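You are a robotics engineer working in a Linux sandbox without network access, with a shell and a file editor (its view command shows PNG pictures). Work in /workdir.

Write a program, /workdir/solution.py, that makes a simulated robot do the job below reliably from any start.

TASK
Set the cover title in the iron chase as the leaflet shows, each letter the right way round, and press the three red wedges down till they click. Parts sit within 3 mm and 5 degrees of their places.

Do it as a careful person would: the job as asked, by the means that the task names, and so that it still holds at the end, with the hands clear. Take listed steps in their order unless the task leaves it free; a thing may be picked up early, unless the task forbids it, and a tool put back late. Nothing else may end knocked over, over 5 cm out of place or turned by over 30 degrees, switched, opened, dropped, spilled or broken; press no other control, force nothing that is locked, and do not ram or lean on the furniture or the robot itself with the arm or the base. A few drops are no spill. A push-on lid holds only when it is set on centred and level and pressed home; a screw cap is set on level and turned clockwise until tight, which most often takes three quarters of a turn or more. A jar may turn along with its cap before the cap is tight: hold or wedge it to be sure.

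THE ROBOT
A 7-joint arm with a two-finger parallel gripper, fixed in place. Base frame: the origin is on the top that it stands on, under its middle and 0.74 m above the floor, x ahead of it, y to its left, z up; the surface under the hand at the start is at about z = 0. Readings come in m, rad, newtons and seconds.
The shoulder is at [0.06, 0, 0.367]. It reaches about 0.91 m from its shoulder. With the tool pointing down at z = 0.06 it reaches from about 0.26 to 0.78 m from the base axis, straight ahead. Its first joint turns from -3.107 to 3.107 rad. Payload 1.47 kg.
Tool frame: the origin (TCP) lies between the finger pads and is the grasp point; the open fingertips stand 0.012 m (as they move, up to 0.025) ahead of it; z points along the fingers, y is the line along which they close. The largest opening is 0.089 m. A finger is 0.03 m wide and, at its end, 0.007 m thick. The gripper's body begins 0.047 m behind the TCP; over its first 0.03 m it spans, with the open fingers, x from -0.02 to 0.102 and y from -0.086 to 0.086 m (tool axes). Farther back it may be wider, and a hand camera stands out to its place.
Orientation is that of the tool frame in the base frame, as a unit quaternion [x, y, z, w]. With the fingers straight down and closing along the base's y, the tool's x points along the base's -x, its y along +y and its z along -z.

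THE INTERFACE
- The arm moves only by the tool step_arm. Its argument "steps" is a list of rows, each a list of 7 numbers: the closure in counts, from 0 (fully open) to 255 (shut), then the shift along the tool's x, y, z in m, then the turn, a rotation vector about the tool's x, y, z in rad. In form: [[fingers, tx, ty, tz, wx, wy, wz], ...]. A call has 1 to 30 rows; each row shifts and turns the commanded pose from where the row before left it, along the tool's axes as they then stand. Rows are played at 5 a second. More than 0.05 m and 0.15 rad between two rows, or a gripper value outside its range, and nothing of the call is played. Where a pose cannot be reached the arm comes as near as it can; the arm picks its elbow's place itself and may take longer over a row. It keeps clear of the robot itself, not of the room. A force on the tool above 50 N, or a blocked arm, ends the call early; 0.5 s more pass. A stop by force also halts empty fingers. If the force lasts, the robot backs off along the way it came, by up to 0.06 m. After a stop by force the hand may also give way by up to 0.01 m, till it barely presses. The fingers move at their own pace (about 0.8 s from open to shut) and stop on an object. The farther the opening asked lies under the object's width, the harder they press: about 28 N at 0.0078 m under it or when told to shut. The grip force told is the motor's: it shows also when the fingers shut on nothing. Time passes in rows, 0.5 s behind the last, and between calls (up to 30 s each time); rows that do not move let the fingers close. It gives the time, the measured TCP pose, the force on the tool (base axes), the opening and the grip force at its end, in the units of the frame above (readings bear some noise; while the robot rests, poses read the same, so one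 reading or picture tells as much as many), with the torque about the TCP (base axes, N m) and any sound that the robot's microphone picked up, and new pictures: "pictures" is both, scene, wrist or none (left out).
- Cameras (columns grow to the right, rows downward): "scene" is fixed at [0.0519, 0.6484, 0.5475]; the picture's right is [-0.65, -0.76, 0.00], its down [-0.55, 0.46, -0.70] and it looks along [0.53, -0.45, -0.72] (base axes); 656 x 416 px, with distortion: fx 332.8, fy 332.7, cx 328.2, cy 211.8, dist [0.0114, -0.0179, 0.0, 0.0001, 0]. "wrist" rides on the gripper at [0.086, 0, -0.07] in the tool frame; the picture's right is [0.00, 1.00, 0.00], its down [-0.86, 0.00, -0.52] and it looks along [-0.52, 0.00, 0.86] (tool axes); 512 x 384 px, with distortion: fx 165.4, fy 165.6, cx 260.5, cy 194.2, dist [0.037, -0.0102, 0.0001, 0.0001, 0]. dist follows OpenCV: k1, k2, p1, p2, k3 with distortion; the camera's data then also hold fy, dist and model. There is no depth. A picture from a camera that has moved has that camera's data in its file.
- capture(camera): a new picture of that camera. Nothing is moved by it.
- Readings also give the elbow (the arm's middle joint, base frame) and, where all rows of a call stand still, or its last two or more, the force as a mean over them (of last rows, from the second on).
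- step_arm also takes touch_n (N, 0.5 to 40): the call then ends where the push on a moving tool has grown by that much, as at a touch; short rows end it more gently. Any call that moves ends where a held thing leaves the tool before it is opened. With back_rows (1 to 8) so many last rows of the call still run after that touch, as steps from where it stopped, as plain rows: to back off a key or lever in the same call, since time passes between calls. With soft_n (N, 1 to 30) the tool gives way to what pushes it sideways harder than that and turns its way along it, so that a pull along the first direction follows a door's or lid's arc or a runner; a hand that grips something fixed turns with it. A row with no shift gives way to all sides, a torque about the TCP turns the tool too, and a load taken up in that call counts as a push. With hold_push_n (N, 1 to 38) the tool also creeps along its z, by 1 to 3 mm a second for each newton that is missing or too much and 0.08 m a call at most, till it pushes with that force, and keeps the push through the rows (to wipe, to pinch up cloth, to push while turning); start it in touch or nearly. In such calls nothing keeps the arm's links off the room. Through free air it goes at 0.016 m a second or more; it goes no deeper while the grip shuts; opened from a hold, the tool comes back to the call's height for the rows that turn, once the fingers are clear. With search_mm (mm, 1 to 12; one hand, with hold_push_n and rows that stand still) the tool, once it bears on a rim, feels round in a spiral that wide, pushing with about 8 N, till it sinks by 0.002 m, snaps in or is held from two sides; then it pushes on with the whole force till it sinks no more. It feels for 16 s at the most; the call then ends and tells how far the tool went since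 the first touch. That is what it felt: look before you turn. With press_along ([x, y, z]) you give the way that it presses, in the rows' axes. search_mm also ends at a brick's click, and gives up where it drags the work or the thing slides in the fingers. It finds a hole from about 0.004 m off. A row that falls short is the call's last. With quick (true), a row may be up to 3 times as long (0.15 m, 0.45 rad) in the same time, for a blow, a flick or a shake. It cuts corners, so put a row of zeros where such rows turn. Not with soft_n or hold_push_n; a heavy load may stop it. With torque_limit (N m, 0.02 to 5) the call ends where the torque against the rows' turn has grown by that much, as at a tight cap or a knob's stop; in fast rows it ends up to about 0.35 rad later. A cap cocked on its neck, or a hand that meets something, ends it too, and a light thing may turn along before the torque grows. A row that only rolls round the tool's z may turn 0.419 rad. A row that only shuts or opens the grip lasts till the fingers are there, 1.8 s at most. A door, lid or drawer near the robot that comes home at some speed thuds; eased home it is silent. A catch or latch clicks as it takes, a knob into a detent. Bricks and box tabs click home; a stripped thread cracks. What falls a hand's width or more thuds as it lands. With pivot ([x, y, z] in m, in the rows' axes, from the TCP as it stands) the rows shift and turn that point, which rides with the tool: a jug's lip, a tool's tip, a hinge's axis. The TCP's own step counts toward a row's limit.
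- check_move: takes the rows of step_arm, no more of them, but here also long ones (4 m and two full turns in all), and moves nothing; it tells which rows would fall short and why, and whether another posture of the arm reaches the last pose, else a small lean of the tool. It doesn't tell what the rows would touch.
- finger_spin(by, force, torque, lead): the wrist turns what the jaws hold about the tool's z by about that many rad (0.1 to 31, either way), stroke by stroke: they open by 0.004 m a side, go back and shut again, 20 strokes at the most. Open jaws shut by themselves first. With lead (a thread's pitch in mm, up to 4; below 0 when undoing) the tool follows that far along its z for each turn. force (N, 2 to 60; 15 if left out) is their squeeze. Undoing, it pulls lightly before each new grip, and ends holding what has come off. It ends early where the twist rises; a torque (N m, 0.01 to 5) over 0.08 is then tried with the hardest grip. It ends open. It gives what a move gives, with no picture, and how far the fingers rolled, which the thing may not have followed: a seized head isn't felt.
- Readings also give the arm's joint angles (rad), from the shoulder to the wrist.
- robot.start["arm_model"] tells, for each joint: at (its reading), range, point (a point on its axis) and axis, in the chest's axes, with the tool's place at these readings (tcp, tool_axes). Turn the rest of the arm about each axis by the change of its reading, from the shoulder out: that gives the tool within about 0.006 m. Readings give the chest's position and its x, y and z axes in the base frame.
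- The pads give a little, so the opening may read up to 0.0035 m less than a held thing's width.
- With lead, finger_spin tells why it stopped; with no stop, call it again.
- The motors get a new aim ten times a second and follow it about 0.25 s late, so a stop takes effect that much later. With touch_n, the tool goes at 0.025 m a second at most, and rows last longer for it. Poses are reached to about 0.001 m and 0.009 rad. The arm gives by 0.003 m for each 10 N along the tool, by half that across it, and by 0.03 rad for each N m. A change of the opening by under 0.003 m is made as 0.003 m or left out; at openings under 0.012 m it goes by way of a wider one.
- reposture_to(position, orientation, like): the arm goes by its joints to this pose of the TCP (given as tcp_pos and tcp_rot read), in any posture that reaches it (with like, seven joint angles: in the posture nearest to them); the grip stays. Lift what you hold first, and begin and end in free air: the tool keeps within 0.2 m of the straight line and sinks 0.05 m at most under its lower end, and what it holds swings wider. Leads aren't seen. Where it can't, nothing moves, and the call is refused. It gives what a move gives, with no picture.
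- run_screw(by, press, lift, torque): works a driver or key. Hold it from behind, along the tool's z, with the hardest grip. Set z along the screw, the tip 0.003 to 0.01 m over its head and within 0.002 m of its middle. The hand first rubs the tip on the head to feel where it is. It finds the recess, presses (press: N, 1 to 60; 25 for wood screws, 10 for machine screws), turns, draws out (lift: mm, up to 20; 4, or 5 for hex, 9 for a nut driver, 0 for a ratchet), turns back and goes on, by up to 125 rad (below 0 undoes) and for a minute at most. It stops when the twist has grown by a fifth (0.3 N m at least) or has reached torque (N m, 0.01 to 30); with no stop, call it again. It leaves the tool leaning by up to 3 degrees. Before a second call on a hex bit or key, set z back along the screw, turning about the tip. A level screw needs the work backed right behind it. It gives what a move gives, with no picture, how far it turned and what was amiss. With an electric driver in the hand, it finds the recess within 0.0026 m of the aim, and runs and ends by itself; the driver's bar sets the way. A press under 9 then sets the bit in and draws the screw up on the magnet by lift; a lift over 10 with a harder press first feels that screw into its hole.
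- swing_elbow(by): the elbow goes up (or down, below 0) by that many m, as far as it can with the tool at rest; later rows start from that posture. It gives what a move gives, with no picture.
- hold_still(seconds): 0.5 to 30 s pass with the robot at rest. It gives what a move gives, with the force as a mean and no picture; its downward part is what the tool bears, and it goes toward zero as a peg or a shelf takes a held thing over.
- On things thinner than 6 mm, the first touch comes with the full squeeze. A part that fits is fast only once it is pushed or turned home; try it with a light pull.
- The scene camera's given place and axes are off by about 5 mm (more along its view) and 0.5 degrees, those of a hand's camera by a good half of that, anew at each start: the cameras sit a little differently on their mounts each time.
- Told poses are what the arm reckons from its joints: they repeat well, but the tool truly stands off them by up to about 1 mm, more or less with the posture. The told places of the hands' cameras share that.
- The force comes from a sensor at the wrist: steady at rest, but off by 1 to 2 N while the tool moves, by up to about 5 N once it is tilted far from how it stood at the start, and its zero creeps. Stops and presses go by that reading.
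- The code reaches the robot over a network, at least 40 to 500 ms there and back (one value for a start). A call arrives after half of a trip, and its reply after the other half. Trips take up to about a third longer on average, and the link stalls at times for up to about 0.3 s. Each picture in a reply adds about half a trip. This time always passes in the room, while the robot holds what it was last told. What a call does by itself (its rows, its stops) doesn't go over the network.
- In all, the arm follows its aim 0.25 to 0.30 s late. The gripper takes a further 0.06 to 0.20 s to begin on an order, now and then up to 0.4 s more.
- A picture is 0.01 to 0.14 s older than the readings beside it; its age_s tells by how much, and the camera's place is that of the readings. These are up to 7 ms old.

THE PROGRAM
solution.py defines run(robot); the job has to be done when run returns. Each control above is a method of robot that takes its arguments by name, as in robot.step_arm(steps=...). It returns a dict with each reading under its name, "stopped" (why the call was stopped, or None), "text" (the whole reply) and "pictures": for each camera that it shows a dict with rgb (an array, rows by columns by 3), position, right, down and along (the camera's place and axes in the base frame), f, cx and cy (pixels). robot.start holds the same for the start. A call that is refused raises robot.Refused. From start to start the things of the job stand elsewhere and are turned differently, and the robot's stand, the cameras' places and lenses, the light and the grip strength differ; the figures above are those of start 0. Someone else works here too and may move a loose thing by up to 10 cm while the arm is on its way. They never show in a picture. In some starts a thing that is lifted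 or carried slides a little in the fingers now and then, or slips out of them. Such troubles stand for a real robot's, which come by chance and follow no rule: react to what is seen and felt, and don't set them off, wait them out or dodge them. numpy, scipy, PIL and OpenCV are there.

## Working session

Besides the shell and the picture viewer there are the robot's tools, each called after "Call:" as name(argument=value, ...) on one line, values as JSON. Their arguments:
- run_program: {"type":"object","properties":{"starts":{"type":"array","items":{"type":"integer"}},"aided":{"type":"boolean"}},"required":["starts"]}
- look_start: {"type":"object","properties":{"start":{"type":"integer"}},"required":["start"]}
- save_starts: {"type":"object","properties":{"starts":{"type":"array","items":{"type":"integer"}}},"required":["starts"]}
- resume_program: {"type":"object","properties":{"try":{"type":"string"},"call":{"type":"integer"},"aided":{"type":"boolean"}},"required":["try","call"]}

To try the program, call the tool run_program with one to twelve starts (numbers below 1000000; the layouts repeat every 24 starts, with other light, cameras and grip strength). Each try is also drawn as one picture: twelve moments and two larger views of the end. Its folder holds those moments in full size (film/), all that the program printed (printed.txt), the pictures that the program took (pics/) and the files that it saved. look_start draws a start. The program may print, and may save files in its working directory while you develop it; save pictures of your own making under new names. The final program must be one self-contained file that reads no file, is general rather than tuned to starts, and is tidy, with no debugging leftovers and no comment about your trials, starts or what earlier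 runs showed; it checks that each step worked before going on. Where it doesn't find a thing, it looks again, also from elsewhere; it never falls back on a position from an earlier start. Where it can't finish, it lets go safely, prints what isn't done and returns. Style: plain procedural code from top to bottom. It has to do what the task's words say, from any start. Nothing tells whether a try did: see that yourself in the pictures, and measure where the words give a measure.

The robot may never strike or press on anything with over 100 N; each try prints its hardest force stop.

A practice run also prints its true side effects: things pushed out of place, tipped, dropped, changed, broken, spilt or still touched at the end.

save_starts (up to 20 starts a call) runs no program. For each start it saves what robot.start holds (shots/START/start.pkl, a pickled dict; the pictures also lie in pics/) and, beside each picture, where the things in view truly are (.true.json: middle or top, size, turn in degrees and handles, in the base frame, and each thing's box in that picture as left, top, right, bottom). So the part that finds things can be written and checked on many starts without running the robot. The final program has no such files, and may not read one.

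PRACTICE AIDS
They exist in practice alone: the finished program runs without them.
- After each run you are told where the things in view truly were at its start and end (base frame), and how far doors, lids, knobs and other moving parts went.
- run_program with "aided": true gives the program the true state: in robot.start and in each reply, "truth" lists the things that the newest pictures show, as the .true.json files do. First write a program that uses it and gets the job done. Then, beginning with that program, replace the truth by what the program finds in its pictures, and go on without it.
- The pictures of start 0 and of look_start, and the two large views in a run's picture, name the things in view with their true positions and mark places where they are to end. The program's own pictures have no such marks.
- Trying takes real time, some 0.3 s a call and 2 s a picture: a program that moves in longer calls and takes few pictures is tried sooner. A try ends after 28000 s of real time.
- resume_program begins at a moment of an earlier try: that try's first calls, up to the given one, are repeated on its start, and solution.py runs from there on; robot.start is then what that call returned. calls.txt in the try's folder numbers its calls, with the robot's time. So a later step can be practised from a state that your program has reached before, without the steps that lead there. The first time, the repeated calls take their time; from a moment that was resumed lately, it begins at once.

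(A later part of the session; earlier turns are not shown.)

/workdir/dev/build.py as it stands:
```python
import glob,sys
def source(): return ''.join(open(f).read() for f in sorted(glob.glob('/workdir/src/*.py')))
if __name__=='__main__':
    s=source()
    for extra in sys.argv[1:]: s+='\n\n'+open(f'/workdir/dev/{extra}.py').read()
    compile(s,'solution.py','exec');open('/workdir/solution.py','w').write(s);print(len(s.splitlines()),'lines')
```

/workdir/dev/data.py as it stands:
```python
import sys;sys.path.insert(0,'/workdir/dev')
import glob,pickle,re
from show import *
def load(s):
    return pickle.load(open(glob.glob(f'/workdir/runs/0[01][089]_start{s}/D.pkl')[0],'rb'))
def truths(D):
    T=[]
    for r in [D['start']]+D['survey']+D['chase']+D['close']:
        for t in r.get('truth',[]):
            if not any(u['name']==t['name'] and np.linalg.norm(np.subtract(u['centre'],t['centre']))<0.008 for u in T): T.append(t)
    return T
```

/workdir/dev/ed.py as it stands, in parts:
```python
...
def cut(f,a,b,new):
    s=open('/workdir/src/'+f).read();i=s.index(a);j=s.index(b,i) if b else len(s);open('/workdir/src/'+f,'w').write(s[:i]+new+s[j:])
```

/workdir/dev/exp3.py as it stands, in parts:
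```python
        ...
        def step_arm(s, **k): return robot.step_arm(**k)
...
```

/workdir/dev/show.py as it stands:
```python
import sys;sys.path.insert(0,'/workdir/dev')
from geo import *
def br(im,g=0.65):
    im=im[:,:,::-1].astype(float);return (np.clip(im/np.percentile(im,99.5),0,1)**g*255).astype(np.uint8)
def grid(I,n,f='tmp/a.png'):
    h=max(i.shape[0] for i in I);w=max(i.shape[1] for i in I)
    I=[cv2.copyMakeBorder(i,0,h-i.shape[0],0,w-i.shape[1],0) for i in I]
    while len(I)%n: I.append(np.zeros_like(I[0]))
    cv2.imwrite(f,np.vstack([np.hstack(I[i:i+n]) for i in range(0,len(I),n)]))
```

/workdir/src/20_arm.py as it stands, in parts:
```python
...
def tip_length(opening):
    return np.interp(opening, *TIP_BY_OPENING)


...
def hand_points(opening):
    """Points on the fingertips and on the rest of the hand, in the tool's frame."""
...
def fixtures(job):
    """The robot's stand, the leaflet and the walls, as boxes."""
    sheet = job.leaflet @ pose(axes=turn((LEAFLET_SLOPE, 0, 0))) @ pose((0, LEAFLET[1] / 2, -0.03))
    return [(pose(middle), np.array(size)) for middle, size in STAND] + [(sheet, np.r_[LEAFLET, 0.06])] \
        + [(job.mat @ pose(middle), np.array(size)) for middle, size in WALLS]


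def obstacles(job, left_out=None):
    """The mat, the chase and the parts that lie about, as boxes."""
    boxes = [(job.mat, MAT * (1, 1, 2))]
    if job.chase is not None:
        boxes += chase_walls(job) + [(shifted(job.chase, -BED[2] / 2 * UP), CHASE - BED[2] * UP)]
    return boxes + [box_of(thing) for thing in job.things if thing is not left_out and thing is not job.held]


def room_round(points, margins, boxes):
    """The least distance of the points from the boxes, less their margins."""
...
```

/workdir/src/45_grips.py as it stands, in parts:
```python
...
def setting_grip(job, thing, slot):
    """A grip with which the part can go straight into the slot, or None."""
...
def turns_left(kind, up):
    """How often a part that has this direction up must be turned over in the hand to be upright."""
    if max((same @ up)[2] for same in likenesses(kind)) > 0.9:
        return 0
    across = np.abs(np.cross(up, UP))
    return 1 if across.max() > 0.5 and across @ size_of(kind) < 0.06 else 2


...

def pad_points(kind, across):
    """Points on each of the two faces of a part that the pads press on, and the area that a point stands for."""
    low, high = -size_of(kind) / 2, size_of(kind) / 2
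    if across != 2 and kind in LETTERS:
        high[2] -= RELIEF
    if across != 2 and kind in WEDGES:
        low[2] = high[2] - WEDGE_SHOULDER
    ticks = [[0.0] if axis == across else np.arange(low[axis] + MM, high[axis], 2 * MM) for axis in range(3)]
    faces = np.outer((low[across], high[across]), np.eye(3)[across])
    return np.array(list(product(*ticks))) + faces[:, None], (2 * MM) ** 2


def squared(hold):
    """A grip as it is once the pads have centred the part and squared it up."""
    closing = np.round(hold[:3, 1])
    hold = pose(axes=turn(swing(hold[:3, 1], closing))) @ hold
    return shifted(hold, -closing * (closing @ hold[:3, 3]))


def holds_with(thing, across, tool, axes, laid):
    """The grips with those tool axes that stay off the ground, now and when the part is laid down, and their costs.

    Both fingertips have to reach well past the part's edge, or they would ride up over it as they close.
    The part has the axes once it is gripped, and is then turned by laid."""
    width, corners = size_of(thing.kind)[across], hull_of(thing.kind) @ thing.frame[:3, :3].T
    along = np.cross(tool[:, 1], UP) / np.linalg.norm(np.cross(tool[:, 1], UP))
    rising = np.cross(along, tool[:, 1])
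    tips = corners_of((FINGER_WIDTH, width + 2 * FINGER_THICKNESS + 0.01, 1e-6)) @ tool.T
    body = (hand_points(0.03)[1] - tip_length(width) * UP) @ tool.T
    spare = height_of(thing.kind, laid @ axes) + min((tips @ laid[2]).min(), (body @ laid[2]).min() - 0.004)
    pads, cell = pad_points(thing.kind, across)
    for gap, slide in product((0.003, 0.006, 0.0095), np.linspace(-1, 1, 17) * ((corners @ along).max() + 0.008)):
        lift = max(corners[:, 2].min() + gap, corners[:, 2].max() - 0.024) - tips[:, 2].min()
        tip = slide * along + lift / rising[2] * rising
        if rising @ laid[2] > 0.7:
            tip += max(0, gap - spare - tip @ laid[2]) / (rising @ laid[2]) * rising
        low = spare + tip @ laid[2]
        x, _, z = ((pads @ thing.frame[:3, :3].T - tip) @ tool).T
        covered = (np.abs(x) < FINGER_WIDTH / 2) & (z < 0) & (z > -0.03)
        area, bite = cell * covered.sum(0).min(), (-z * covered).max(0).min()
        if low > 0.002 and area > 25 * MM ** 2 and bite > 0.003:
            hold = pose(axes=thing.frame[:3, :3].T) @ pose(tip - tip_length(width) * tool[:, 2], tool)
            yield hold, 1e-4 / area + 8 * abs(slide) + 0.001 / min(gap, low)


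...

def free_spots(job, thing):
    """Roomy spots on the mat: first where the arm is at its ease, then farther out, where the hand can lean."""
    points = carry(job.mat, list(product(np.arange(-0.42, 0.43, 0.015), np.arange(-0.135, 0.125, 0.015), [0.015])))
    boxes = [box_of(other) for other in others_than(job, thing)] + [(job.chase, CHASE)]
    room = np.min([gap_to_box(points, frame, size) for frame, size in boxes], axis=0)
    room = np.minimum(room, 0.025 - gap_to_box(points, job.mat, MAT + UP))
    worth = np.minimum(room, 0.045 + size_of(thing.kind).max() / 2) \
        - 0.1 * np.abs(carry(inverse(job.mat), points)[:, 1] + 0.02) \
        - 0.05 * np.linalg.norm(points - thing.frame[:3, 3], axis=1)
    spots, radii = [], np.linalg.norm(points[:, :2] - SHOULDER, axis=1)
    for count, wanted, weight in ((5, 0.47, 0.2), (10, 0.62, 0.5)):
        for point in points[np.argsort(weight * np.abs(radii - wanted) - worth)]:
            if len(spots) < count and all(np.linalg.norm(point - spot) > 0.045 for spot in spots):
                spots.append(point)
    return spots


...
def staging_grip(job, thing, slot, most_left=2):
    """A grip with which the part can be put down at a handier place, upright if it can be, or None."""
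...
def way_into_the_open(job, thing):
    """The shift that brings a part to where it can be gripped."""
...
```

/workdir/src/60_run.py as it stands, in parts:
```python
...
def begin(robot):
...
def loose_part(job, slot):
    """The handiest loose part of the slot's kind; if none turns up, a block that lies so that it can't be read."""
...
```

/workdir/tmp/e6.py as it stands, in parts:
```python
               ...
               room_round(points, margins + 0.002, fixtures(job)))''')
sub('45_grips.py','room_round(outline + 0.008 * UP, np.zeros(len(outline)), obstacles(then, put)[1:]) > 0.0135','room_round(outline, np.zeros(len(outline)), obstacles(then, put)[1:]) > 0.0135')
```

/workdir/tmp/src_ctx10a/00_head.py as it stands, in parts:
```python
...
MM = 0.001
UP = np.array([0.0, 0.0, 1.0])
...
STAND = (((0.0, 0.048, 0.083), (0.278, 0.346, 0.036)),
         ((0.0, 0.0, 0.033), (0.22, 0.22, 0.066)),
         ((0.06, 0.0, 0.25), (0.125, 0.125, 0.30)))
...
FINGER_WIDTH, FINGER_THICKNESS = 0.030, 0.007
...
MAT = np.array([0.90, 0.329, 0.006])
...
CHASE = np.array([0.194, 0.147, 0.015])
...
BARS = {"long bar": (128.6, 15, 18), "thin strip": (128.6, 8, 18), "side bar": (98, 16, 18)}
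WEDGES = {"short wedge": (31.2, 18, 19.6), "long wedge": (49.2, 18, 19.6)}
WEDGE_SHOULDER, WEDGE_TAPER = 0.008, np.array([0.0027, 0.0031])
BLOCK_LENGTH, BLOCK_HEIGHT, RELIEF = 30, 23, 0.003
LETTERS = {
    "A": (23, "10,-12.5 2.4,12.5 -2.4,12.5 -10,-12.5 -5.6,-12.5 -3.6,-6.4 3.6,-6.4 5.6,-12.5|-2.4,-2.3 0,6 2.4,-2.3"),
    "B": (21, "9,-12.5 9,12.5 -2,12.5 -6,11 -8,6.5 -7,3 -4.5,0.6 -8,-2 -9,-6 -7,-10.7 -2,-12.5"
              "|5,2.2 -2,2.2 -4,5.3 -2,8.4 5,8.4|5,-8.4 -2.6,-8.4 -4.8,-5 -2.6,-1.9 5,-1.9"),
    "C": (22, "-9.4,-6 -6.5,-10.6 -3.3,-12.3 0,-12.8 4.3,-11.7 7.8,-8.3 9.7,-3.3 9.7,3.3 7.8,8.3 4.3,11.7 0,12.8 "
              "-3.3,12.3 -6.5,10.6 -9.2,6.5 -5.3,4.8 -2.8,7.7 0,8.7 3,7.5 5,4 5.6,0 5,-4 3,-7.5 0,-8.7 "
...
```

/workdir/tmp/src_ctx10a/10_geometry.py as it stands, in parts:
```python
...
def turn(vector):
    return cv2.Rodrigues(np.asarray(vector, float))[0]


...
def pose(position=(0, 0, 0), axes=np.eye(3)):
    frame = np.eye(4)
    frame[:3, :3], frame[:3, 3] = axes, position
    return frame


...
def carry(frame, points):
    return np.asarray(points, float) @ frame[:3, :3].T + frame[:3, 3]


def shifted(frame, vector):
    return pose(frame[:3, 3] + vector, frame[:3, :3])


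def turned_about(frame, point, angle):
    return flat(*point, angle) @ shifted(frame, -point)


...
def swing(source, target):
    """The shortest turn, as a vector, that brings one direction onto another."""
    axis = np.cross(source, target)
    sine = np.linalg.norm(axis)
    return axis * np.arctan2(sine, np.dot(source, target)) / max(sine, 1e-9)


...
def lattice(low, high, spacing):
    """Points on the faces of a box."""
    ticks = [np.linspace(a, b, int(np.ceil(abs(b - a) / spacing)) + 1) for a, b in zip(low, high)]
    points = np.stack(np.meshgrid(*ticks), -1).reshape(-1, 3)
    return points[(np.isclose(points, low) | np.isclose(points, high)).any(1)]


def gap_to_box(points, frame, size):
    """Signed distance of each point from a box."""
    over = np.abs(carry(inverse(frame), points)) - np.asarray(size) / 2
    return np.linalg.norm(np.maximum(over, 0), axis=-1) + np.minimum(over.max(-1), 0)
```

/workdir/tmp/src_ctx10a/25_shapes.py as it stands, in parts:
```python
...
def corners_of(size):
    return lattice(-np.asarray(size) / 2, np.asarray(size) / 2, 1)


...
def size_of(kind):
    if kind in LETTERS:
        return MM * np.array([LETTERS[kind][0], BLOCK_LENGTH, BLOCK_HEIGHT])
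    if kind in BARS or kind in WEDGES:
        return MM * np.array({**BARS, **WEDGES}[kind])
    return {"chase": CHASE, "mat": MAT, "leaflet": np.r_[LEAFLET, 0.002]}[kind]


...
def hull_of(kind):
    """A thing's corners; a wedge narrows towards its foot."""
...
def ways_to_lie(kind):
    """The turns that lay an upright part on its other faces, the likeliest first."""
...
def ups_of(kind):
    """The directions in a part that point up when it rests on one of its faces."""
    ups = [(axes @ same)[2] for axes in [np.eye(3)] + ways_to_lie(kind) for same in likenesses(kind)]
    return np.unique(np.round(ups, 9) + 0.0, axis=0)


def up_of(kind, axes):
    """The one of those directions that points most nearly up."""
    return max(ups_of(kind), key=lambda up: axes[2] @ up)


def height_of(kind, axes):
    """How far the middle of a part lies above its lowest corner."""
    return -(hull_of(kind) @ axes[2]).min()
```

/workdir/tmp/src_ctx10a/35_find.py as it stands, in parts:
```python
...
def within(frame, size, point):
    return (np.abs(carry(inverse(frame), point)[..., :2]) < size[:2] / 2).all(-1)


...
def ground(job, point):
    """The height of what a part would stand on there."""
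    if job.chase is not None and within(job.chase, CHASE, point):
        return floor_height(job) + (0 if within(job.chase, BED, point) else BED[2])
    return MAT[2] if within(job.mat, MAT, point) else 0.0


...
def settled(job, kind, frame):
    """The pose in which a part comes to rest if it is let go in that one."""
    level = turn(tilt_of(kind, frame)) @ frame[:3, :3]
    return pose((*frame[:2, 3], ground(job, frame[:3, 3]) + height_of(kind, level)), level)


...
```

```bash
cd /workdir; export OMP_NUM_THREADS=1 OPENBLAS_NUM_THREADS=1; cat > tmp/p5.py <<'EOF'
"""parts near the plate, shaken: which grip, or slide?"""
import sys;sys.path.insert(0,'dev')
from env import *
from multiprocessing import Pool
from collections import Counter
S=pickle.load(open('tmp/scan_old.pkl','rb'))
def one(s):
    D=load(s);job=begin(Record(start=D['start']));job.mat,job.leaflet,job.tint,job.chase,job.things=S[s]
    rng=np.random.default_rng(s);out=[]
    for slot in job.slots:
        thing=loose_part(job,slot);f0=thing.frame
        pts=carry(f0,hull_of(thing.kind))
        if gap_to_box(pts*(1,1,0)+(0,0,.083),pose(STAND[0][0]),STAND[0][1]).min()<0.075:
            c=Counter();t0=time.time()
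            for k in range(8):
                thing.frame=turned_about(shifted(f0,rng.normal(0,.0025,3)*(1,1,0)),f0[:3,3],rng.normal(0,.03))
                if setting_grip(job,thing,slot): c['direct']+=1;continue
                g=staging_grip(job,thing,slot)
                if g: c['roll' if abs(g.hold[:3,1]).max()<0.99 else 'stage']+=1;continue
                try:
                    w=way_into_the_open(job,thing);thing.frame=settled(job,thing.kind,shifted(thing.frame,w))
                    g=setting_grip(job,thing,slot) or staging_grip(job,thing,slot)
                    c['slide%d%s'%(np.linalg.norm(w)*1e3+.5,'' if g else 'X')]+=1
                except Trouble: c['STUCK']+=1
            out.append(f'\n  {thing.kind} {np.round(f0[:3,3]*1e3)} {dict(c)} {time.time()-t0:.0f}s')
        thing.frame=job.chase@slot.place
    return f'layout {s-24}'+''.join(out) if out else ''
if __name__=='__main__':
    with Pool(2) as p:
        for m in p.imap(one,range(24,48)):
            if m: print(m,flush=True)
EOF
time timeout 560 python tmp/p5.py
```

```text
layout 1
  side bar [196. 227.  15.] {'stage': 4, 'direct': 4} 1s
layout 2
  * [176. 217.  17.] {'stage': 8} 3s
layout 3
  side bar [215.  33.  15.] {'stage': 8} 3s
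layout 4
  Y [179. 296.  18.] {'direct': 8} 0s
  side bar [259. -97.  15.] {'stage': 8} 2s
layout 5
  side bar [258. -52.  15.] {'stage': 8} 2s
  long wedge [ 238. -145.   16.] {'direct': 8} 0s
layout 6
  side bar [147. 232.  14.] {'stage': 8} 6s
layout 7
  long bar [236.  63.  15.] {'stage': 8} 2s
  long bar [ 201. -131.   15.] {'direct': 8} 0s
layout 10
  long bar [197. -57.  15.] {'roll': 1, 'stage': 7} 7s
layout 11
  side bar [222. -70.  15.] {'stage': 8} 4s
layout 12
  side bar [228.  58.  15.] {'stage': 8} 4s
layout 13
  side bar [233.  35.  15.] {'direct': 8} 0s
layout 14
  long wedge [227. -78.  16.] {'stage': 8} 3s
layout 15
  long bar [145. 249.   9.] {'stage': 8} 3s
  N [191. 291.  17.] {'direct': 8} 0s
  long wedge [ 215. -137.   16.] {'direct': 8} 0s
layout 16
  N [205. 116.  18.] {'stage': 8} 5s
  R [162. 138.  18.] {'stage': 8} 6s
  I [173.  46.  18.] {'stage': 8} 7s
  D [ 51. 301.  18.] {'direct': 8} 0s
  * [193.   1.   7.] {'stage': 8} 8s
layout 17
  side bar [232. -79.  15.] {'direct': 7, 'stage': 1} 1s
  long wedge [ 128. -195.   16.] {'direct': 1, 'stage': 7} 3s
layout 18
  long wedge [  99. -191.   16.] {'direct': 7, 'stage': 1} 1s
layout 19
  long wedge [   5. -217.   16.] {'direct': 8} 0s
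layout 21
  long wedge [  56. -220.   16.] {'direct': 8} 0s
layout 22
  long bar [198. 117.  15.] {'roll': 3, 'stage': 5} 7s
  long wedge [ 231. -118.   16.] {'direct': 8} 0s
real	0m46.794s
user	1m21.186s
sys	0m0.168s
```

```bash
cd /workdir; cat > solution.py <<'EOF'
import numpy as np
def run(robot):
    o = robot.start["opening"]; print(o, robot.start["tcp_pos"], robot.start["time_s"])
    rows = [[float(255 * (1 - v / 0.089)), 0, 0, 0, 0, 0, 0] for v in np.linspace(o, 0, int(o / 0.0035) + 1)[1:]]
    r = robot.step_arm(steps=rows + rows[-1:], pictures="none")
    print(len(rows), r["time_s"], r["tcp_pos"], r["contact_force"], r["opening"], r["grip_force"], r["stopped"])
EOF
```

```text
(no output)
```

Call:
resume_program(try="043_start238", call=124)

```text
start 238: the program ran to its end; ended at 315 s after 1 calls; force stops 0; side effects: none; picture: runs/049_start238/film.png
truly, at the start (base frame, m): iron chase middle [0.239, 0.342, 0.014], turned -11.0 degrees; letter n block middle [0.297, 0.5, 0.018], turned -11.0 degrees; letter e block middle [0.168, 0.69, 0.018], turned 105.0 degrees; letter d block middle [0.436, 0.215, 0.018], turned -18.0 degrees; letter r block middle [0.438, 0.713, 0.018], turned 130.0 degrees; letter a block middle [0.219, 0.699, 0.018], turned -99.0 degrees; letter g block middle [0.267, 0.549, 0.018], turned -81.0 degrees; flower block middle [0.464, 0.398, 0.018], turned -109.0 degrees; letter y block middle [0.149, 0.561, 0.016], turned -28.0 degrees; letter r block middle [0.431, 0.524, 0.018], turned 174.0 degrees; letter a block middle [0.271, 0.711, 0.018], turned 78.0 degrees; letter i block middle [0.135, 0.613, 0.006], turned 167.0 degrees; letter d block middle [0.355, 0.545, 0.018], turned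 -24.0 degrees; flower block middle [0.232, 0.205, 0.018], turned -161.0 degrees; long bar middle [0.34, 0.06, 0.015], turned -54.0 degrees; long bar middle [0.198, 0.116, 0.015], turned 93.0 degrees
truly, at the end (base frame, m): iron chase middle [0.239, 0.342, 0.014], turned -11.0 degrees; letter n block middle [0.297, 0.5, 0.018], turned -11.0 degrees; letter e block middle [0.168, 0.69, 0.018], turned 105.0 degrees; letter d block middle [0.436, 0.215, 0.018], turned -18.0 degrees; letter r block middle [0.438, 0.713, 0.018], turned 130.0 degrees; letter a block middle [0.219, 0.699, 0.018], turned -99.0 degrees; letter g block middle [0.267, 0.549, 0.018], turned -81.0 degrees; flower block middle [0.464, 0.398, 0.018], turned -109.0 degrees; letter y block middle [0.149, 0.561, 0.016], turned -27.0 degrees; letter r block middle [0.431, 0.524, 0.018], turned 174.0 degrees; letter a block middle [0.271, 0.711, 0.018], turned 78.0 degrees; letter i block middle [0.135, 0.613, 0.006], turned 167.0 degrees; letter d block middle [0.355, 0.545, 0.018], turned -24.0 degrees; flower block middle [0.232, 0.205, 0.018], turned -161.0 degrees; long bar middle [0.34, 0.06, 0.015], turned -54.0 degrees; long bar middle [0.151, 0.117, 0.013], turned 167.0 degrees
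0.034 [0.2045, 0.1318, 0.0434] 312.5
9 315.2 [0.2043, 0.1326, 0.0423] [-0.1, 0.1, -0.7] 0.0008 0.0 stopped in row 10: the held thing left the tool; the commanded pose is now the measured one
```

```bash
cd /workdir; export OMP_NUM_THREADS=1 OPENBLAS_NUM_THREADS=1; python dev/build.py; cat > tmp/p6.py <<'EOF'
"""random parts near the plate: is the rolled grip needed?"""
import sys;sys.path.insert(0,'dev')
import env
from env import *
from multiprocessing import Pool
from collections import Counter
S=pickle.load(open('tmp/scan_old.pkl','rb'))
_tg=env.turning_grips
def solve(job,thing,slot):
    if setting_grip(job,thing,slot): return 'direct'
    g=staging_grip(job,thing,slot)
    if g: return 'roll' if abs(g.hold[:3,1]).max()<0.99 else 'stage'
    f=thing.frame
    try:
        w=way_into_the_open(job,thing);thing.frame=settled(job,thing.kind,shifted(thing.frame,w))
        return 'slide' if setting_grip(job,thing,slot) or staging_grip(job,thing,slot) else 'slideX'
    except Trouble: return 'STUCK'
    finally: thing.frame=f
def one(s):
    D=load(s);job=begin(Record(start=D['start']));job.mat,job.leaflet,job.tint,job.chase,job.things=S[s]
    rng=np.random.default_rng(s);out=[]
    for k in range(10):
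        slot=job.slots[rng.choice([0,7,16,17,19,1,8,12,0,16])];thing=loose_part(job,slot);f0=thing.frame
        for _ in range(3000):
            axes=turn((0,0,rng.uniform(0,7)))@([np.eye(3)]+ways_to_lie(thing.kind)[:1])[int(rng.random()<0.25)]
            p=np.array([rng.uniform(0,.26),rng.uniform(-.22,.32),0])
            thing.frame=pose((*p[:2],ground(job,p)+height_of(thing.kind,axes)+1e-4),axes)
            pts=carry(thing.frame,lattice(-size_of(thing.kind)/2,size_of(thing.kind)/2,.004))
            d=gap_to_box(pts*(1,1,0)+(0,0,.083),pose(STAND[0][0]),STAND[0][1]).min()
            if 0.004<d<0.05 and gap_to_box(thing.frame[:3,3]*(1,1,0),job.mat,MAT+UP)<0.01 and room_round(pts,np.zeros(len(pts)),obstacles(job,thing)+fixtures(job))>-0.003 and room_round(pts,np.zeros(len(pts)),obstacles(job,thing)[1:])>0.015 and not within(job.chase,CHASE,p): break
        else: thing.frame=f0;break
        env.turning_grips=_tg;a=solve(job,thing,slot)
        b=a
        if a not in('direct','stage'):
            env.turning_grips=lambda *x:[g for g in _tg(*x) if g.family[3]==0];b=solve(job,thing,slot)
        out.append((a,b,thing.kind,round(d*1e3),np.round(thing.frame[:3,3]*1e3),round(thing.frame[2,2],1)));thing.frame=f0
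    return out
if __name__=='__main__':
    c=Counter()
    with Pool(2) as p:
        for m in p.imap_unordered(one,[24+i for i in (16,22,10,6,15,7,2,12,3,1)]):
            for r in m:
                c[r[:2]]+=1
                if r[1] not in('direct','stage','slide') or r[0] not in ('direct','stage','slide','roll'): print(r,flush=True)
    print(c)
EOF
time timeout 570 python tmp/p6.py
```

```text
2148 lines
('STUCK', 'STUCK', 'side bar', 16, array([ 47., 250.,  14.]), np.float64(0.0))
Counter({('stage', 'stage'): 81, ('direct', 'direct'): 16, ('roll', 'stage'): 2, ('STUCK', 'STUCK'): 1})
real	1m1.237s
user	1m58.175s
sys	0m0.115s
```

```bash
cd /workdir; export OMP_NUM_THREADS=1 OPENBLAS_NUM_THREADS=1; cp -r src tmp/src_ctx10b; PYTHONPATH=dev python - <<'EOF'
from ed import *
cut("45_grips.py", "def holds_with(", "def free_spots(", '''def holds_with(thing, across, tool, laid):
    """The grips with those tool axes that stay off the ground, now and once the part is turned by laid; their costs.

    The fingertips have to reach well past the part's edge, or they would ride up over it as they close."""
    axes, width = thing.frame[:3, :3], size_of(thing.kind)[across]
    corners = hull_of(thing.kind) @ axes.T
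    along = np.cross(tool[:, 1], UP) / np.linalg.norm(np.cross(tool[:, 1], UP))
    rising = np.cross(along, tool[:, 1])
    tips = corners_of((FINGER_WIDTH, width + 2 * FINGER_THICKNESS + 0.01, 1e-6)) @ tool.T
    body = (hand_points(0.03)[1] - tip_length(width) * UP) @ tool.T
    spare = height_of(thing.kind, laid @ axes) + min((tips @ laid[2]).min(), (body @ laid[2]).min() - 0.004)
    pads, cell = pad_points(thing.kind, across)
    for gap, slide in product((0.003, 0.006, 0.0095), np.linspace(-1, 1, 17) * ((corners @ along).max() + 0.008)):
        lift = max(corners[:, 2].min() + gap, corners[:, 2].max() - 0.024) - tips[:, 2].min()
        tip = slide * along + lift / rising[2] * rising
        if rising @ laid[2] > 0.7:
            tip += max(0, gap - spare - tip @ laid[2]) / (rising @ laid[2]) * rising
        low = spare + tip @ laid[2]
        x, _, z = ((pads @ axes.T - tip) @ tool).T
        depths = -z[(np.abs(x) < FINGER_WIDTH / 2) & (z < 0) & (z > -0.03)]
        area = cell * len(depths)
        if low > 0.002 and area > 25 * MM ** 2 and depths.max() > 0.003:
            hold = pose(axes=axes.T) @ pose(tip - tip_length(width) * tool[:, 2], tool)
            yield hold, 1e-4 / area + 8 * abs(slide) + 0.001 / min(gap, low)


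def turning_grips(thing, most_left):
    """Grips on a part, each with the way up in which it can put the part down again; the best first."""
    kind, axes, grips = thing.kind, thing.frame[:3, :3], []
    now = up_of(kind, axes)
    for across, sign, lean, up in product(range(3), (1, -1), np.radians(np.arange(-60, 61, 15)), ups_of(kind)):
        if size_of(kind)[across] > 0.06 or max(abs(now[across]), abs(up[across])) > 0.1 \\
                or now @ up < -0.5 or turns_left(kind, up) > min(turns_left(kind, now), most_left):
            continue
        closing = sign * axes[:, across]
        fingers = turn(lean * closing) @ turn(swing(closing * (1, 1, 0), closing)) @ -UP
        laid = turn(swing(axes @ up, UP))
        righting = swing(laid @ fingers, -UP)
        slant = np.linalg.norm(righting)
        drop = max(0, slant - 1.07)  # what the hand can't lean, the part tips by itself once it is let go
        if drop <= (0 if kind in BARS else 0.28):
            laid = turn(righting * drop / max(slant, 1)) @ laid
            effort = 0.3 * (abs(lean) + slant) + 6 * drop
            tool = np.c_[np.cross(closing, fingers), closing, fingers]
            grips += [Record(left=turns_left(kind, up), cost=cost + effort, hold=hold, axes=laid @ axes,
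                             family=(across, sign, lean, *up)) for hold, cost in holds_with(thing, across, tool, laid)]
    return sorted(grips, key=lambda grip: (grip.left, grip.cost))


''')
cut("45_grips.py", "def pad_points(", "def squared(", '''def pad_points(kind, across):
    """Points on the faces of a part that the pads press on, and the area that each stands for."""
    low, high = -size_of(kind) / 2, size_of(kind) / 2
    if across != 2 and kind in LETTERS:
        high[2] -= RELIEF
    if across != 2 and kind in WEDGES:
        low[2] = high[2] - WEDGE_SHOULDER
    ticks = [[0.0] if axis == across else np.arange(low[axis] + MM, high[axis], 2 * MM) for axis in range(3)]
    return np.array(list(product(*ticks))), (2 * MM) ** 2


''')
EOF
python dev/build.py; awk 'length>120' solution.py; grep -n "def holds_with\|def free_spots\|def squared\|def pad_points" solution.py; python tmp/p4.py real | tr '\n' ';' | cut -c1-2500; echo; timeout 250 python tmp/p4.py drop | tr '\n' ';' | cut -c1-3500; timeout 200 python tmp/p5.py | grep -v "{'direct': 8}\|{'stage': 8}" | tr '\n' ';'
```

```text
2144 lines
1525:def pad_points(kind, across):
1536:def squared(hold):
1543:def holds_with(thing, across, tool, laid):
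1592:def free_spots(job, thing):
layout 0 n 0 1s ;layout 1 n 0 4s ;layout 2 n 0 1s ;layout 3 n 0 5s ;layout 4 n 0 4s ;layout 5 n 0 6s ;layout 6 n 0 1s ;layout 7 n 0 1s ;layout 8 n 0 1s ;layout 9 n 0 6s ;layout 10 n 0 3s ;layout 11 n 0 1s ;layout 12 n 0 3s ;layout 13 n 0 4s ;layout 14 n 0 3s ;layout 15 n 0 3s ;layout 16 n 0 4s ;layout 17 n 0 7s ;layout 18 n 0 2s ;layout 19 n 0 4s ;layout 20 n 0 2s ;layout 21 n 0 1s ;layout 22 n 0 7s ;layout 23 n 0 13s ;

layout 0 n 7 8s ;layout 1 n 12 13s ;layout 2 n 14 14s ;layout 3 n 7 6s ;layout 4 n 6 5s ;layout 5 n 12 13s ;layout 6 n 9 9s ;layout 7 n 8 6s ;layout 8 n 8 5s ;layout 9 n 8 5s ;layout 10 n 12 8s ;layout 11 n 9 12s ;layout 12 n 14 10s ;layout 13 n 14 8s ;layout 14 n 9 8s ;layout 15 n 11 10s ;layout 16 n 11 11s ;layout 17 n 7 6s ;layout 18 n 9 9s ;layout 19 n 7 6s ;layout 20 n 12 12s ;layout 21 n 9 6s ;layout 22 n 11 7s ;layout 23 n 15 8s ;
layout 1;  side bar [196. 227.  15.] {'stage': 4, 'direct': 4} 1s;layout 2;layout 3;layout 4;layout 5;layout 6;layout 7;layout 10;layout 11;layout 12;layout 13;layout 14;layout 15;layout 16;layout 17;  side bar [232. -79.  15.] {'direct': 7, 'stage': 1} 1s;  long wedge [ 128. -195.   16.] {'direct': 1, 'stage': 7} 2s;layout 18;  long wedge [  99. -191.   16.] {'direct': 7, 'stage': 1} 1s;layout 19;layout 21;layout 22;  long bar [198. 117.  15.] {'stage': 6, 'slide20': 2} 16s;
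```

```bash
cd /workdir; python dev/build.py dbg
```

```text
2238 lines
```

Call:
run_program(starts=[262,286,250,256,253,246,255,241])

```text
start 262: the program ran to its end; ended at 1831 s after 829 calls; force stops 1, the hardest at 50 N; side effects: none; picture: runs/050_start262/film.png
truly, at the start (base frame, m): iron chase middle [0.239, 0.342, 0.014], turned -11.0 degrees; letter n block middle [0.297, 0.5, 0.018], turned -11.0 degrees; letter e block middle [0.168, 0.69, 0.018], turned 105.0 degrees; letter d block middle [0.436, 0.215, 0.018], turned -18.0 degrees; letter r block middle [0.438, 0.713, 0.018], turned 130.0 degrees; letter a block middle [0.219, 0.699, 0.018], turned -99.0 degrees; letter g block middle [0.267, 0.549, 0.018], turned -81.0 degrees; flower block middle [0.464, 0.398, 0.018], turned -109.0 degrees; letter y block middle [0.149, 0.561, 0.016], turned -28.0 degrees; letter r block middle [0.431, 0.524, 0.018], turned 174.0 degrees; letter a block middle [0.271, 0.711, 0.018], turned 78.0 degrees; letter i block middle [0.135, 0.613, 0.006], turned 167.0 degrees; letter d block middle [0.355, 0.545, 0.018], turned -24.0 degrees; flower block middle [0.232, 0.205, 0.018], turned -161.0 degrees; long bar middle [0.34, 0.06, 0.015], turned -54.0 degrees; long bar middle [0.198, 0.116, 0.015], turned 93.0 degrees
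truly, at the end (base frame, m): iron chase middle [0.239, 0.343, 0.014], turned -11.0 degrees; letter n block middle [0.174, 0.385, 0.021], turned -11.0 degrees; letter e block middle [0.194, 0.381, 0.021], turned -11.0 degrees; letter d block middle [0.259, 0.33, 0.021], turned -11.0 degrees; letter r block middle [0.204, 0.341, 0.021], turned -11.0 degrees; letter a block middle [0.257, 0.369, 0.021], turned -11.0 degrees; letter g block middle [0.28, 0.365, 0.021], turned -11.0 degrees; flower block middle [0.277, 0.327, 0.021], turned 169.0 degrees; letter y block middle [0.182, 0.345, 0.021], turned -11.0 degrees; letter r block middle [0.235, 0.373, 0.021], turned -11.0 degrees; letter a block middle [0.226, 0.336, 0.021], turned -11.0 degrees; letter i block middle [0.243, 0.333, 0.021], turned 169.0 degrees; letter d block middle [0.214, 0.377, 0.021], turned -11.0 degrees; flower block middle [0.164, 0.348, 0.021], turned 169.0 degrees; long bar middle [0.216, 0.315, 0.018], turned -11.0 degrees; long bar middle [0.232, 0.397, 0.018], turned -11.0 degrees
Looking again: a pose is out of reach.
Looking again: a pose is out of reach.
Looking again: a pose is out of reach.
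Looking again: a pose is out of reach.
Looking again: a pose is out of reach.
Looking again: a pose is out of reach.
Looking again: a pose is out of reach.
Looking again: a pose is out of reach.
Looking again: a pose is out of reach.
Looking again: a pose is out of reach.
Looking again: a pose is out of reach.
Looking again: a pose is out of reach.
Looking again: there is no way to grip the long bar.
Looking again: there is no way to grip the long bar.
Looking again: there is no way to grip the long bar.
Looking again: there is no way to grip the long bar.
Looking again: there is no way to grip the long bar.
Looking again: there is no way to grip the long bar.
Looking again: there is no way to grip the long bar.
Looking again: there is no way to grip the long bar.
Looking again: stopped in row 5: the held thing left the tool; the commanded pose is now the measured one.
The title is set and the wedges have clicked.
cpu 141 mem 362 real 2050 s, sim 1831 s, troubles 21

start 286: the program ran to its end; ended at 1550 s after 654 calls; force stops 0; side effects: none; picture: runs/050_start286/film.png
truly, at the start (base frame, m): iron chase middle [0.239, 0.342, 0.014], turned -11.0 degrees; letter n block middle [0.297, 0.5, 0.018], turned -11.0 degrees; letter e block middle [0.168, 0.69, 0.018], turned 105.0 degrees; letter d block middle [0.436, 0.215, 0.018], turned -18.0 degrees; letter r block middle [0.438, 0.713, 0.018], turned 130.0 degrees; letter a block middle [0.219, 0.699, 0.018], turned -99.0 degrees; letter g block middle [0.267, 0.549, 0.018], turned -81.0 degrees; flower block middle [0.464, 0.398, 0.018], turned -109.0 degrees; letter y block middle [0.149, 0.561, 0.016], turned -28.0 degrees; letter r block middle [0.431, 0.524, 0.018],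 turned 174.0 degrees; letter a block middle [0.271, 0.711, 0.018], turned 78.0 degrees; letter i block middle [0.135, 0.613, 0.006], turned 167.0 degrees; letter d block middle [0.355, 0.545, 0.018], turned -24.0 degrees; flower block middle [0.232, 0.205, 0.018], turned -161.0 degrees; long bar middle [0.34, 0.06, 0.015], turned -54.0 degrees; long bar middle [0.198, 0.116, 0.015], turned 93.0 degrees
truly, at the end (base frame, m): iron chase middle [0.239, 0.343, 0.014], turned -11.0 degrees; letter n block middle [0.174, 0.384, 0.021], turned -11.0 degrees; letter e block middle [0.193, 0.38, 0.021], turned -11.0 degrees; letter d block middle [0.259, 0.33, 0.021], turned -11.0 degrees; letter r block middle [0.203, 0.34, 0.021], turned -11.0 degrees; letter a block middle [0.257, 0.369, 0.021], turned -11.0 degrees; letter g block middle [0.279, 0.364, 0.021], turned -11.0 degrees; flower block middle [0.276, 0.326, 0.021], turned 169.0 degrees; letter y block middle [0.182, 0.344, 0.021], turned -11.0 degrees; letter r block middle [0.235, 0.373, 0.021], turned -11.0 degrees; letter a block middle [0.225, 0.336, 0.021], turned -11.0 degrees; letter i block middle [0.242, 0.333, 0.021], turned 169.0 degrees; letter d block middle [0.214, 0.377, 0.021], turned -11.0 degrees; flower block middle [0.164, 0.347, 0.021], turned 169.0 degrees; long bar middle [0.216, 0.315, 0.018], turned -10.0 degrees; long bar middle [0.231, 0.396, 0.018], turned -11.0 degrees
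Looking again: there is no way to grip the long bar.
Looking again: there is no way to grip the long bar.
The title is set and the wedges have clicked.
cpu 91 mem 343 real 1801 s, sim 1550 s, troubles 2

start 250: the program ran to its end; ended at 2689 s after 1269 calls; force stops 0; side effects: none; picture: runs/050_start250/film.png
truly, at the start (base frame, m): iron chase middle [0.291, 0.257, 0.014], turned -90.0 degrees; letter n block middle [0.441, 0.255, 0.018], turned 87.0 degrees; letter e block middle [0.155, 0.524, 0.018], turned -59.0 degrees; letter d block middle [0.468, 0.626, 0.018], turned -107.0 degrees; letter r block middle [0.333, 0.486, 0.018], turned -15.0 degrees; letter a block middle [0.402, 0.35, 0.018], turned -78.0 degrees; letter g block middle [0.447, 0.506, 0.018], turned -71.0 degrees; flower block middle [0.251, 0.124, 0.018], turned -141.0 degrees; letter y block middle [0.2, 0.394, 0.018], turned 46.0 degrees; letter r block middle [0.207, 0.687, 0.018], turned 151.0 degrees; letter a block middle [0.347, 0.387, 0.018], turned -139.0 degrees; letter i block middle [0.294, 0.684, 0.018], turned -51.0 degrees; letter d block middle [0.394, 0.3, 0.018], turned -174.0 degrees; flower block middle [0.331, 0.526, 0.018], turned -81.0 degrees; long bar middle [0.368, 0.068, 0.015], turned -141.0 degrees; long bar middle [0.196, -0.057, 0.015], turned -96.0 degrees
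truly, at the end (base frame, m): iron chase middle [0.292, 0.258, 0.014], turned -90.0 degrees; letter n block middle [0.32, 0.329, 0.021], turned 90.0 degrees; letter e block middle [0.321, 0.309, 0.021], turned -90.0 degrees; letter d block middle [0.283, 0.235, 0.021], turned -90.0 degrees; letter r block middle [0.321, 0.267, 0.021], turned -90.0 degrees; letter a block middle [0.321, 0.245, 0.021], turned -90.0 degrees; letter g block middle [0.321, 0.221, 0.021], turned -90.0 degrees; flower block middle [0.282, 0.332, 0.021], turned -90.0 degrees; letter y block middle [0.282, 0.314, 0.021], turned -90.0 degrees; letter r block middle [0.282, 0.292, 0.021], turned -90.0 degrees; letter a block middle [0.283, 0.269, 0.021], turned -90.0 degrees; letter i block middle [0.283, 0.251, 0.021], turned -90.0 degrees; letter d block middle [0.321, 0.289, 0.021], turned -90.0 degrees; flower block middle [0.295, 0.194, 0.016], turned 141.0 degrees; long bar middle [0.343, 0.275, 0.018], turned -90.0 degrees; long bar middle [0.26, 0.275, 0.018], turned -90.0 degrees
Looking again: the side bar does not go into its place.
Looking again: the side bar does not go into its place.
Looking again: the side bar does not go into its place.
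Looking again: the side bar does not go into its place.
Looking again: the side bar does not go into its place.
Looking again: the side bar does not go into its place.
Looking again: the side bar does not go into its place.
Looking again: the side bar does not go into its place.
Looking again: the side bar does not go into its place.
Looking again: the side bar does not go into its place.
Looking again: the side bar does not go into its place.
Looking again: the side bar does not go into its place.
Looking again: the side bar does not go into its place.
Looking again: the side bar does not go into its place.
Looking again: the side bar does not go into its place.
Looking again: the side bar does not go into its place.
Looking again: the side bar does not go into its place.
Looking again: the side bar does not go into its place.
Looking again: the side bar does not go into its place.
Looking again: the side bar does not go into its place.
Looking again: the side bar does not go into its place.
Looking again: the side bar does not go into its place.
Looking again: the side bar does not go into its place.
Looking again: the side bar does not go into its place.
Stopped: the side bar could not be got into its place.
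Not done: a flower block is not seen in its place; the side bar is not seen in its place; the short wedge is not seen in its place; the short wedge is not seen in its place; the long wedge is not seen in its place.
cpu 115 mem 327 real 2971 s, sim 2689 s, troubles 24

start 256: the program ran to its end; ended at 1619 s after 711 calls; force stops 0; side effects: none; picture: runs/050_start256/film.png
truly, at the start (base frame, m): iron chase middle [0.383, 0.057, 0.014], turned -87.0 degrees; letter n block middle [0.205, 0.116, 0.018], turned 106.0 degrees; letter e block middle [0.369, 0.289, 0.018], turned 142.0 degrees; letter d block middle [0.052, 0.302, 0.018], turned 114.0 degrees; letter r block middle [0.261, 0.255, 0.018], turned 30.0 degrees; letter a block middle [0.18, 0.335, 0.018], turned 156.0 degrees; letter g block middle [0.234, 0.381, 0.018], turned -122.0 degrees; flower block middle [0.144, 0.427, 0.018], turned -165.0 degrees; letter y block middle [0.223, 0.489, 0.012], turned 57.0 degrees; letter r block middle [0.163, 0.139, 0.018], turned -73.0 degrees; letter a block middle [0.067, 0.395, 0.018], turned 60.0 degrees; letter i block middle [0.173, 0.047, 0.018], turned -12.0 degrees; letter d block middle [0.231, 0.292, 0.018], turned -139.0 degrees; flower block middle [0.19, -0.001, 0.007], turned -40.0 degrees; long bar middle [0.535, -0.035, 0.015], turned -137.0 degrees; long bar middle [0.487, -0.148, 0.015], turned -27.0 degrees
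truly, at the end (base frame, m): iron chase middle [0.383, 0.058, 0.014], turned -87.0 degrees; letter n block middle [0.408, 0.131, 0.021], turned 93.0 degrees; letter e block middle [0.409, 0.111, 0.021], turned -87.0 degrees; letter d block middle [0.375, 0.035, 0.021], turned -87.0 degrees; letter r block middle [0.411, 0.069, 0.021], turned -87.0 degrees; letter a block middle [0.412, 0.046, 0.021], turned -87.0 degrees; letter g block middle [0.413, 0.024, 0.021], turned -87.0 degrees; flower block middle [0.37, 0.132, 0.021], turned -87.0 degrees; letter y block middle [0.371, 0.114, 0.021], turned -87.0 degrees; letter r block middle [0.372, 0.092, 0.021], turned -87.0 degrees; letter a block middle [0.373, 0.07, 0.021], turned -87.0 degrees; letter i block middle [0.374, 0.052, 0.021], turned 93.0 degrees; letter d block middle [0.41, 0.09, 0.021], turned -87.0 degrees; flower block middle [0.376, 0.018, 0.021], turned 93.0 degrees; long bar middle [0.433, 0.078, 0.018], turned -87.0 degrees; long bar middle [0.35, 0.074, 0.018], turned -87.0 degrees
The title is set and the wedges have clicked.
cpu 109 mem 343 real 1848 s, sim 1619 s, troubles 0

start 253: the program ran to its end; ended at 1487 s after 653 calls; force stops 0; side effects: none; picture: runs/050_start253/film.png
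truly, at the start (base frame, m): iron chase middle [0.325, 0.247, 0.014], turned -162.0 degrees; letter n block middle [0.377, 0.597, 0.018], turned -144.0 degrees; letter e block middle [0.203, 0.388, 0.018], turned -84.0 degrees; letter d block middle [0.212, 0.624, 0.018], turned 117.0 degrees; letter r block middle [0.129, 0.643, 0.011], turned 173.0 degrees; letter a block middle [0.457, 0.391, 0.018], turned 12.0 degrees; letter g block middle [0.199, 0.484, 0.018], turned -111.0 degrees; flower block middle [0.346, 0.398, 0.018], turned -20.0 degrees; letter y block middle [0.193, 0.73, 0.018], turned -157.0 degrees; letter r block middle [0.455, 0.706, 0.018], turned 147.0 degrees; letter a block middle [0.337, 0.518, 0.018], turned 27.0 degrees; letter i block middle [0.27, 0.471, 0.018], turned 5.0 degrees; letter d block middle [0.143, 0.363, 0.015], turned 54.0 degrees; flower block middle [0.169, 0.565, 0.018], turned -49.0 degrees; long bar middle [0.467, -0.01, 0.015], turned -114.0 degrees; long bar middle [0.307, -0.037, 0.015], turned 7.0 degrees
truly, at the end (base frame, m): iron chase middle [0.326, 0.247, 0.014], turned -162.0 degrees; letter n block middle [0.403, 0.242, 0.021], turned -162.0 degrees; letter e block middle [0.384, 0.236, 0.021], turned -162.0 degrees; letter d block middle [0.302, 0.249, 0.021], turned -162.0 degrees; letter r block middle [0.356, 0.267, 0.021], turned -162.0 degrees; letter a block middle [0.323, 0.216, 0.021], turned -162.0 degrees; letter g block middle [0.301, 0.209, 0.021], turned -162.0 degrees; flower block middle [0.394, 0.279, 0.021], turned 18.0 degrees; letter y block middle [0.377, 0.273, 0.021], turned -162.0 degrees; letter r block middle [0.344, 0.223, 0.021], turned -162.0 degrees; letter a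 block middle [0.335, 0.26, 0.021], turned -162.0 degrees; letter i block middle [0.318, 0.254, 0.021], turned 18.0 degrees; letter d block middle [0.365, 0.229, 0.021], turned -162.0 degrees; flower block middle [0.286, 0.243, 0.021], turned -162.0 degrees; long bar middle [0.333, 0.283, 0.018], turned 18.0 degrees; long bar middle [0.359, 0.204, 0.018], turned 18.0 degrees
The title is set and the wedges have clicked.
cpu 90 mem 340 real 1767 s, sim 1487 s, troubles 0

start 246: the program ran to its end; ended at 1320 s after 567 calls; force stops 0; side effects: none; picture: runs/050_start246/film.png
truly, at the start (base frame, m): iron chase middle [0.319, 0.18, 0.014], turned -3.0 degrees; letter n block middle [0.453, 0.335, 0.018], turned -135.0 degrees; letter e block middle [0.467, 0.401, 0.018], turned -2.0 degrees; letter d block middle [0.433, 0.464, 0.018], turned -35.0 degrees; letter r block middle [0.23, 0.623, 0.018], turned 29.0 degrees; letter a block middle [0.361, 0.447, 0.018], turned -105.0 degrees; letter g block middle [0.332, 0.32, 0.018], turned 22.0 degrees; flower block middle [0.291, 0.428, 0.018], turned 57.0 degrees; letter y block middle [0.188, 0.31, 0.018], turned 133.0 degrees; letter r block middle [0.178, 0.58, 0.018], turned 18.0 degrees; letter a block middle [0.327, 0.643, 0.018], turned -130.0 degrees; letter i block middle [0.428, 0.387, 0.018], turned 131.0 degrees; letter d block middle [0.204, 0.53, 0.018], turned -149.0 degrees; flower block middle [0.268, 0.329, 0.018], turned 28.0 degrees; long bar middle [0.326, -0.117, 0.015], turned -175.0 degrees; long bar middle [0.403, -0.031, 0.015], turned 126.0 degrees
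truly, at the end (base frame, m): iron chase middle [0.319, 0.181, 0.014], turned -3.0 degrees; letter n block middle [0.249, 0.213, 0.021], turned 177.0 degrees; letter e block middle [0.269, 0.212, 0.021], turned -3.0 degrees; letter d block middle [0.29, 0.211, 0.021], turned -3.0 degrees; letter r block middle [0.284, 0.173, 0.021], turned -3.0 degrees; letter a block middle [0.334, 0.209, 0.021], turned -3.0 degrees; letter g block middle [0.356, 0.207, 0.021], turned -3.0 degrees; flower block middle [0.358, 0.169, 0.021], turned -3.0 degrees; letter y block middle [0.262, 0.174, 0.021], turned -3.0 degrees; letter r block middle [0.311, 0.21, 0.021], turned -3.0 degrees; letter a block middle [0.306, 0.172, 0.021], turned -3.0 degrees; letter i block middle [0.324, 0.171, 0.021], turned -3.0 degrees; letter d block middle [0.341, 0.17, 0.021], turned -3.0 degrees; flower block middle [0.244, 0.175, 0.021], turned -3.0 degrees; long bar middle [0.3, 0.15, 0.018], turned 177.0 degrees; long bar middle [0.304, 0.233, 0.018], turned 177.0 degrees
The title is set and the wedges have clicked.
cpu 74 mem 329 real 1623 s, sim 1320 s, troubles 0

start 255: the program ran to its end; ended at 1617 s after 655 calls; force stops 0; side effects: none; picture: runs/050_start255/film.png
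truly, at the start (base frame, m): iron chase middle [0.3, 0.19, 0.014], turned -90.0 degrees; letter n block middle [0.191, 0.291, 0.018], turned 7.0 degrees; letter e block middle [0.437, 0.144, 0.018], turned 148.0 degrees; letter d block middle [0.229, 0.485, 0.018], turned 120.0 degrees; letter r block middle [0.415, 0.364, 0.018], turned 174.0 degrees; letter a block middle [0.449, 0.241, 0.018], turned 141.0 degrees; letter g block middle [0.132, 0.519, 0.011], turned 178.0 degrees; flower block middle [0.3, 0.449, 0.018], turned -4.0 degrees; letter y block middle [0.247, 0.61, 0.018], turned 153.0 degrees; letter r block middle [0.144, 0.434, 0.015], turned -37.0 degrees; letter a block middle [0.423, 0.46, 0.018], turned -165.0 degrees; letter i block middle [0.295, 0.326, 0.018], turned -147.0 degrees; letter d block middle [0.147, 0.588, 0.016], turned 139.0 degrees; flower block middle [0.37, 0.493, 0.018], turned -162.0 degrees; long bar middle [0.426, -0.278, 0.008], turned 176.0 degrees; long bar middle [0.145, 0.249, 0.009], turned 90.0 degrees
truly, at the end (base frame, m): iron chase middle [0.3, 0.19, 0.014], turned -90.0 degrees; letter n block middle [0.329, 0.262, 0.021], turned 90.0 degrees; letter e block middle [0.329, 0.242, 0.021], turned -90.0 degrees; letter d block middle [0.329, 0.221, 0.021], turned -90.0 degrees; letter r block middle [0.329, 0.2, 0.021], turned -90.0 degrees; letter a block middle [0.329, 0.177, 0.021], turned -90.0 degrees; letter g block middle [0.329, 0.155, 0.021], turned -90.0 degrees; flower block middle [0.291, 0.265, 0.021], turned 90.0 degrees; letter y block middle [0.291, 0.247, 0.021], turned -90.0 degrees; letter r block middle [0.291, 0.225, 0.021], turned -90.0 degrees; letter a block middle [0.291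, 0.203, 0.021], turned -90.0 degrees; letter i block middle [0.291, 0.185, 0.021], turned -90.0 degrees; letter d block middle [0.291, 0.168, 0.021], turned -90.0 degrees; flower block middle [0.291, 0.151, 0.021], turned -90.0 degrees; long bar middle [0.269, 0.208, 0.018], turned -90.0 degrees; long bar middle [0.352, 0.208, 0.018], turned 90.0 degrees
Looking again: stopped in row 7: the held thing left the tool; the commanded pose is now the measured one.
Looking again: there is no room to slide the thin strip.
The title is set and the wedges have clicked.
cpu 92 mem 337 real 1847 s, sim 1617 s, troubles 2

start 241: the program ran to its end; ended at 1510 s after 686 calls; force stops 0; side effects: none; picture: runs/050_start241/film.png
truly, at the start (base frame, m): iron chase middle [0.3, 0.29, 0.014], turned -90.0 degrees; letter n block middle [0.435, 0.345, 0.018], turned 64.0 degrees; letter e block middle [0.458, 0.48, 0.018], turned 25.0 degrees; letter d block middle [0.315, 0.728, 0.018], turned 16.0 degrees; letter r block middle [0.474, 0.535, 0.018], turned -140.0 degrees; letter a block middle [0.204, 0.68, 0.018], turned -110.0 degrees; letter g block middle [0.471, 0.586, 0.018], turned -177.0 degrees; flower block middle [0.421, 0.295, 0.018], turned 112.0 degrees; letter y block middle [0.131, 0.583, 0.011], turned 162.0 degrees; letter r block middle [0.366, 0.455, 0.018], turned 172.0 degrees; letter a block middle [0.192, 0.735, 0.018], turned -103.0 degrees; letter i block middle [0.287, 0.509, 0.018], turned 170.0 degrees; letter d block middle [0.226, 0.416, 0.018], turned -91.0 degrees; flower block middle [0.156, 0.628, 0.018], turned 11.0 degrees; long bar middle [0.442, 0.04, 0.015], turned -119.0 degrees; long bar middle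 [0.262, 0.07, 0.015], turned -113.0 degrees
truly, at the end (base frame, m): iron chase middle [0.301, 0.29, 0.014], turned -90.0 degrees; letter n block middle [0.329, 0.362, 0.021], turned 90.0 degrees; letter e block middle [0.329, 0.342, 0.021], turned -90.0 degrees; letter d block middle [0.291, 0.269, 0.021], turned -90.0 degrees; letter r block middle [0.291, 0.325, 0.021], turned -90.0 degrees; letter a block middle [0.329, 0.277, 0.021], turned -90.0 degrees; letter g block middle [0.329, 0.255, 0.021], turned -90.0 degrees; flower block middle [0.291, 0.365, 0.021], turned 90.0 degrees; letter y block middle [0.291, 0.347, 0.021], turned -90.0 degrees; letter r block middle [0.329, 0.3, 0.021], turned -90.0 degrees; letter a block middle [0.291, 0.303, 0.021], turned -90.0 degrees; letter i block middle [0.291, 0.285, 0.021], turned -90.0 degrees; letter d block middle [0.329, 0.322, 0.021], turned -90.0 degrees; flower block middle [0.291, 0.251, 0.021], turned 90.0 degrees; long bar middle [0.269, 0.308, 0.018], turned -90.0 degrees; long bar middle [0.352, 0.308, 0.018], turned -90.0 degrees
The title is set and the wedges have clicked.
cpu 92 mem 337 real 1731 s, sim 1510 s, troubles 0
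```

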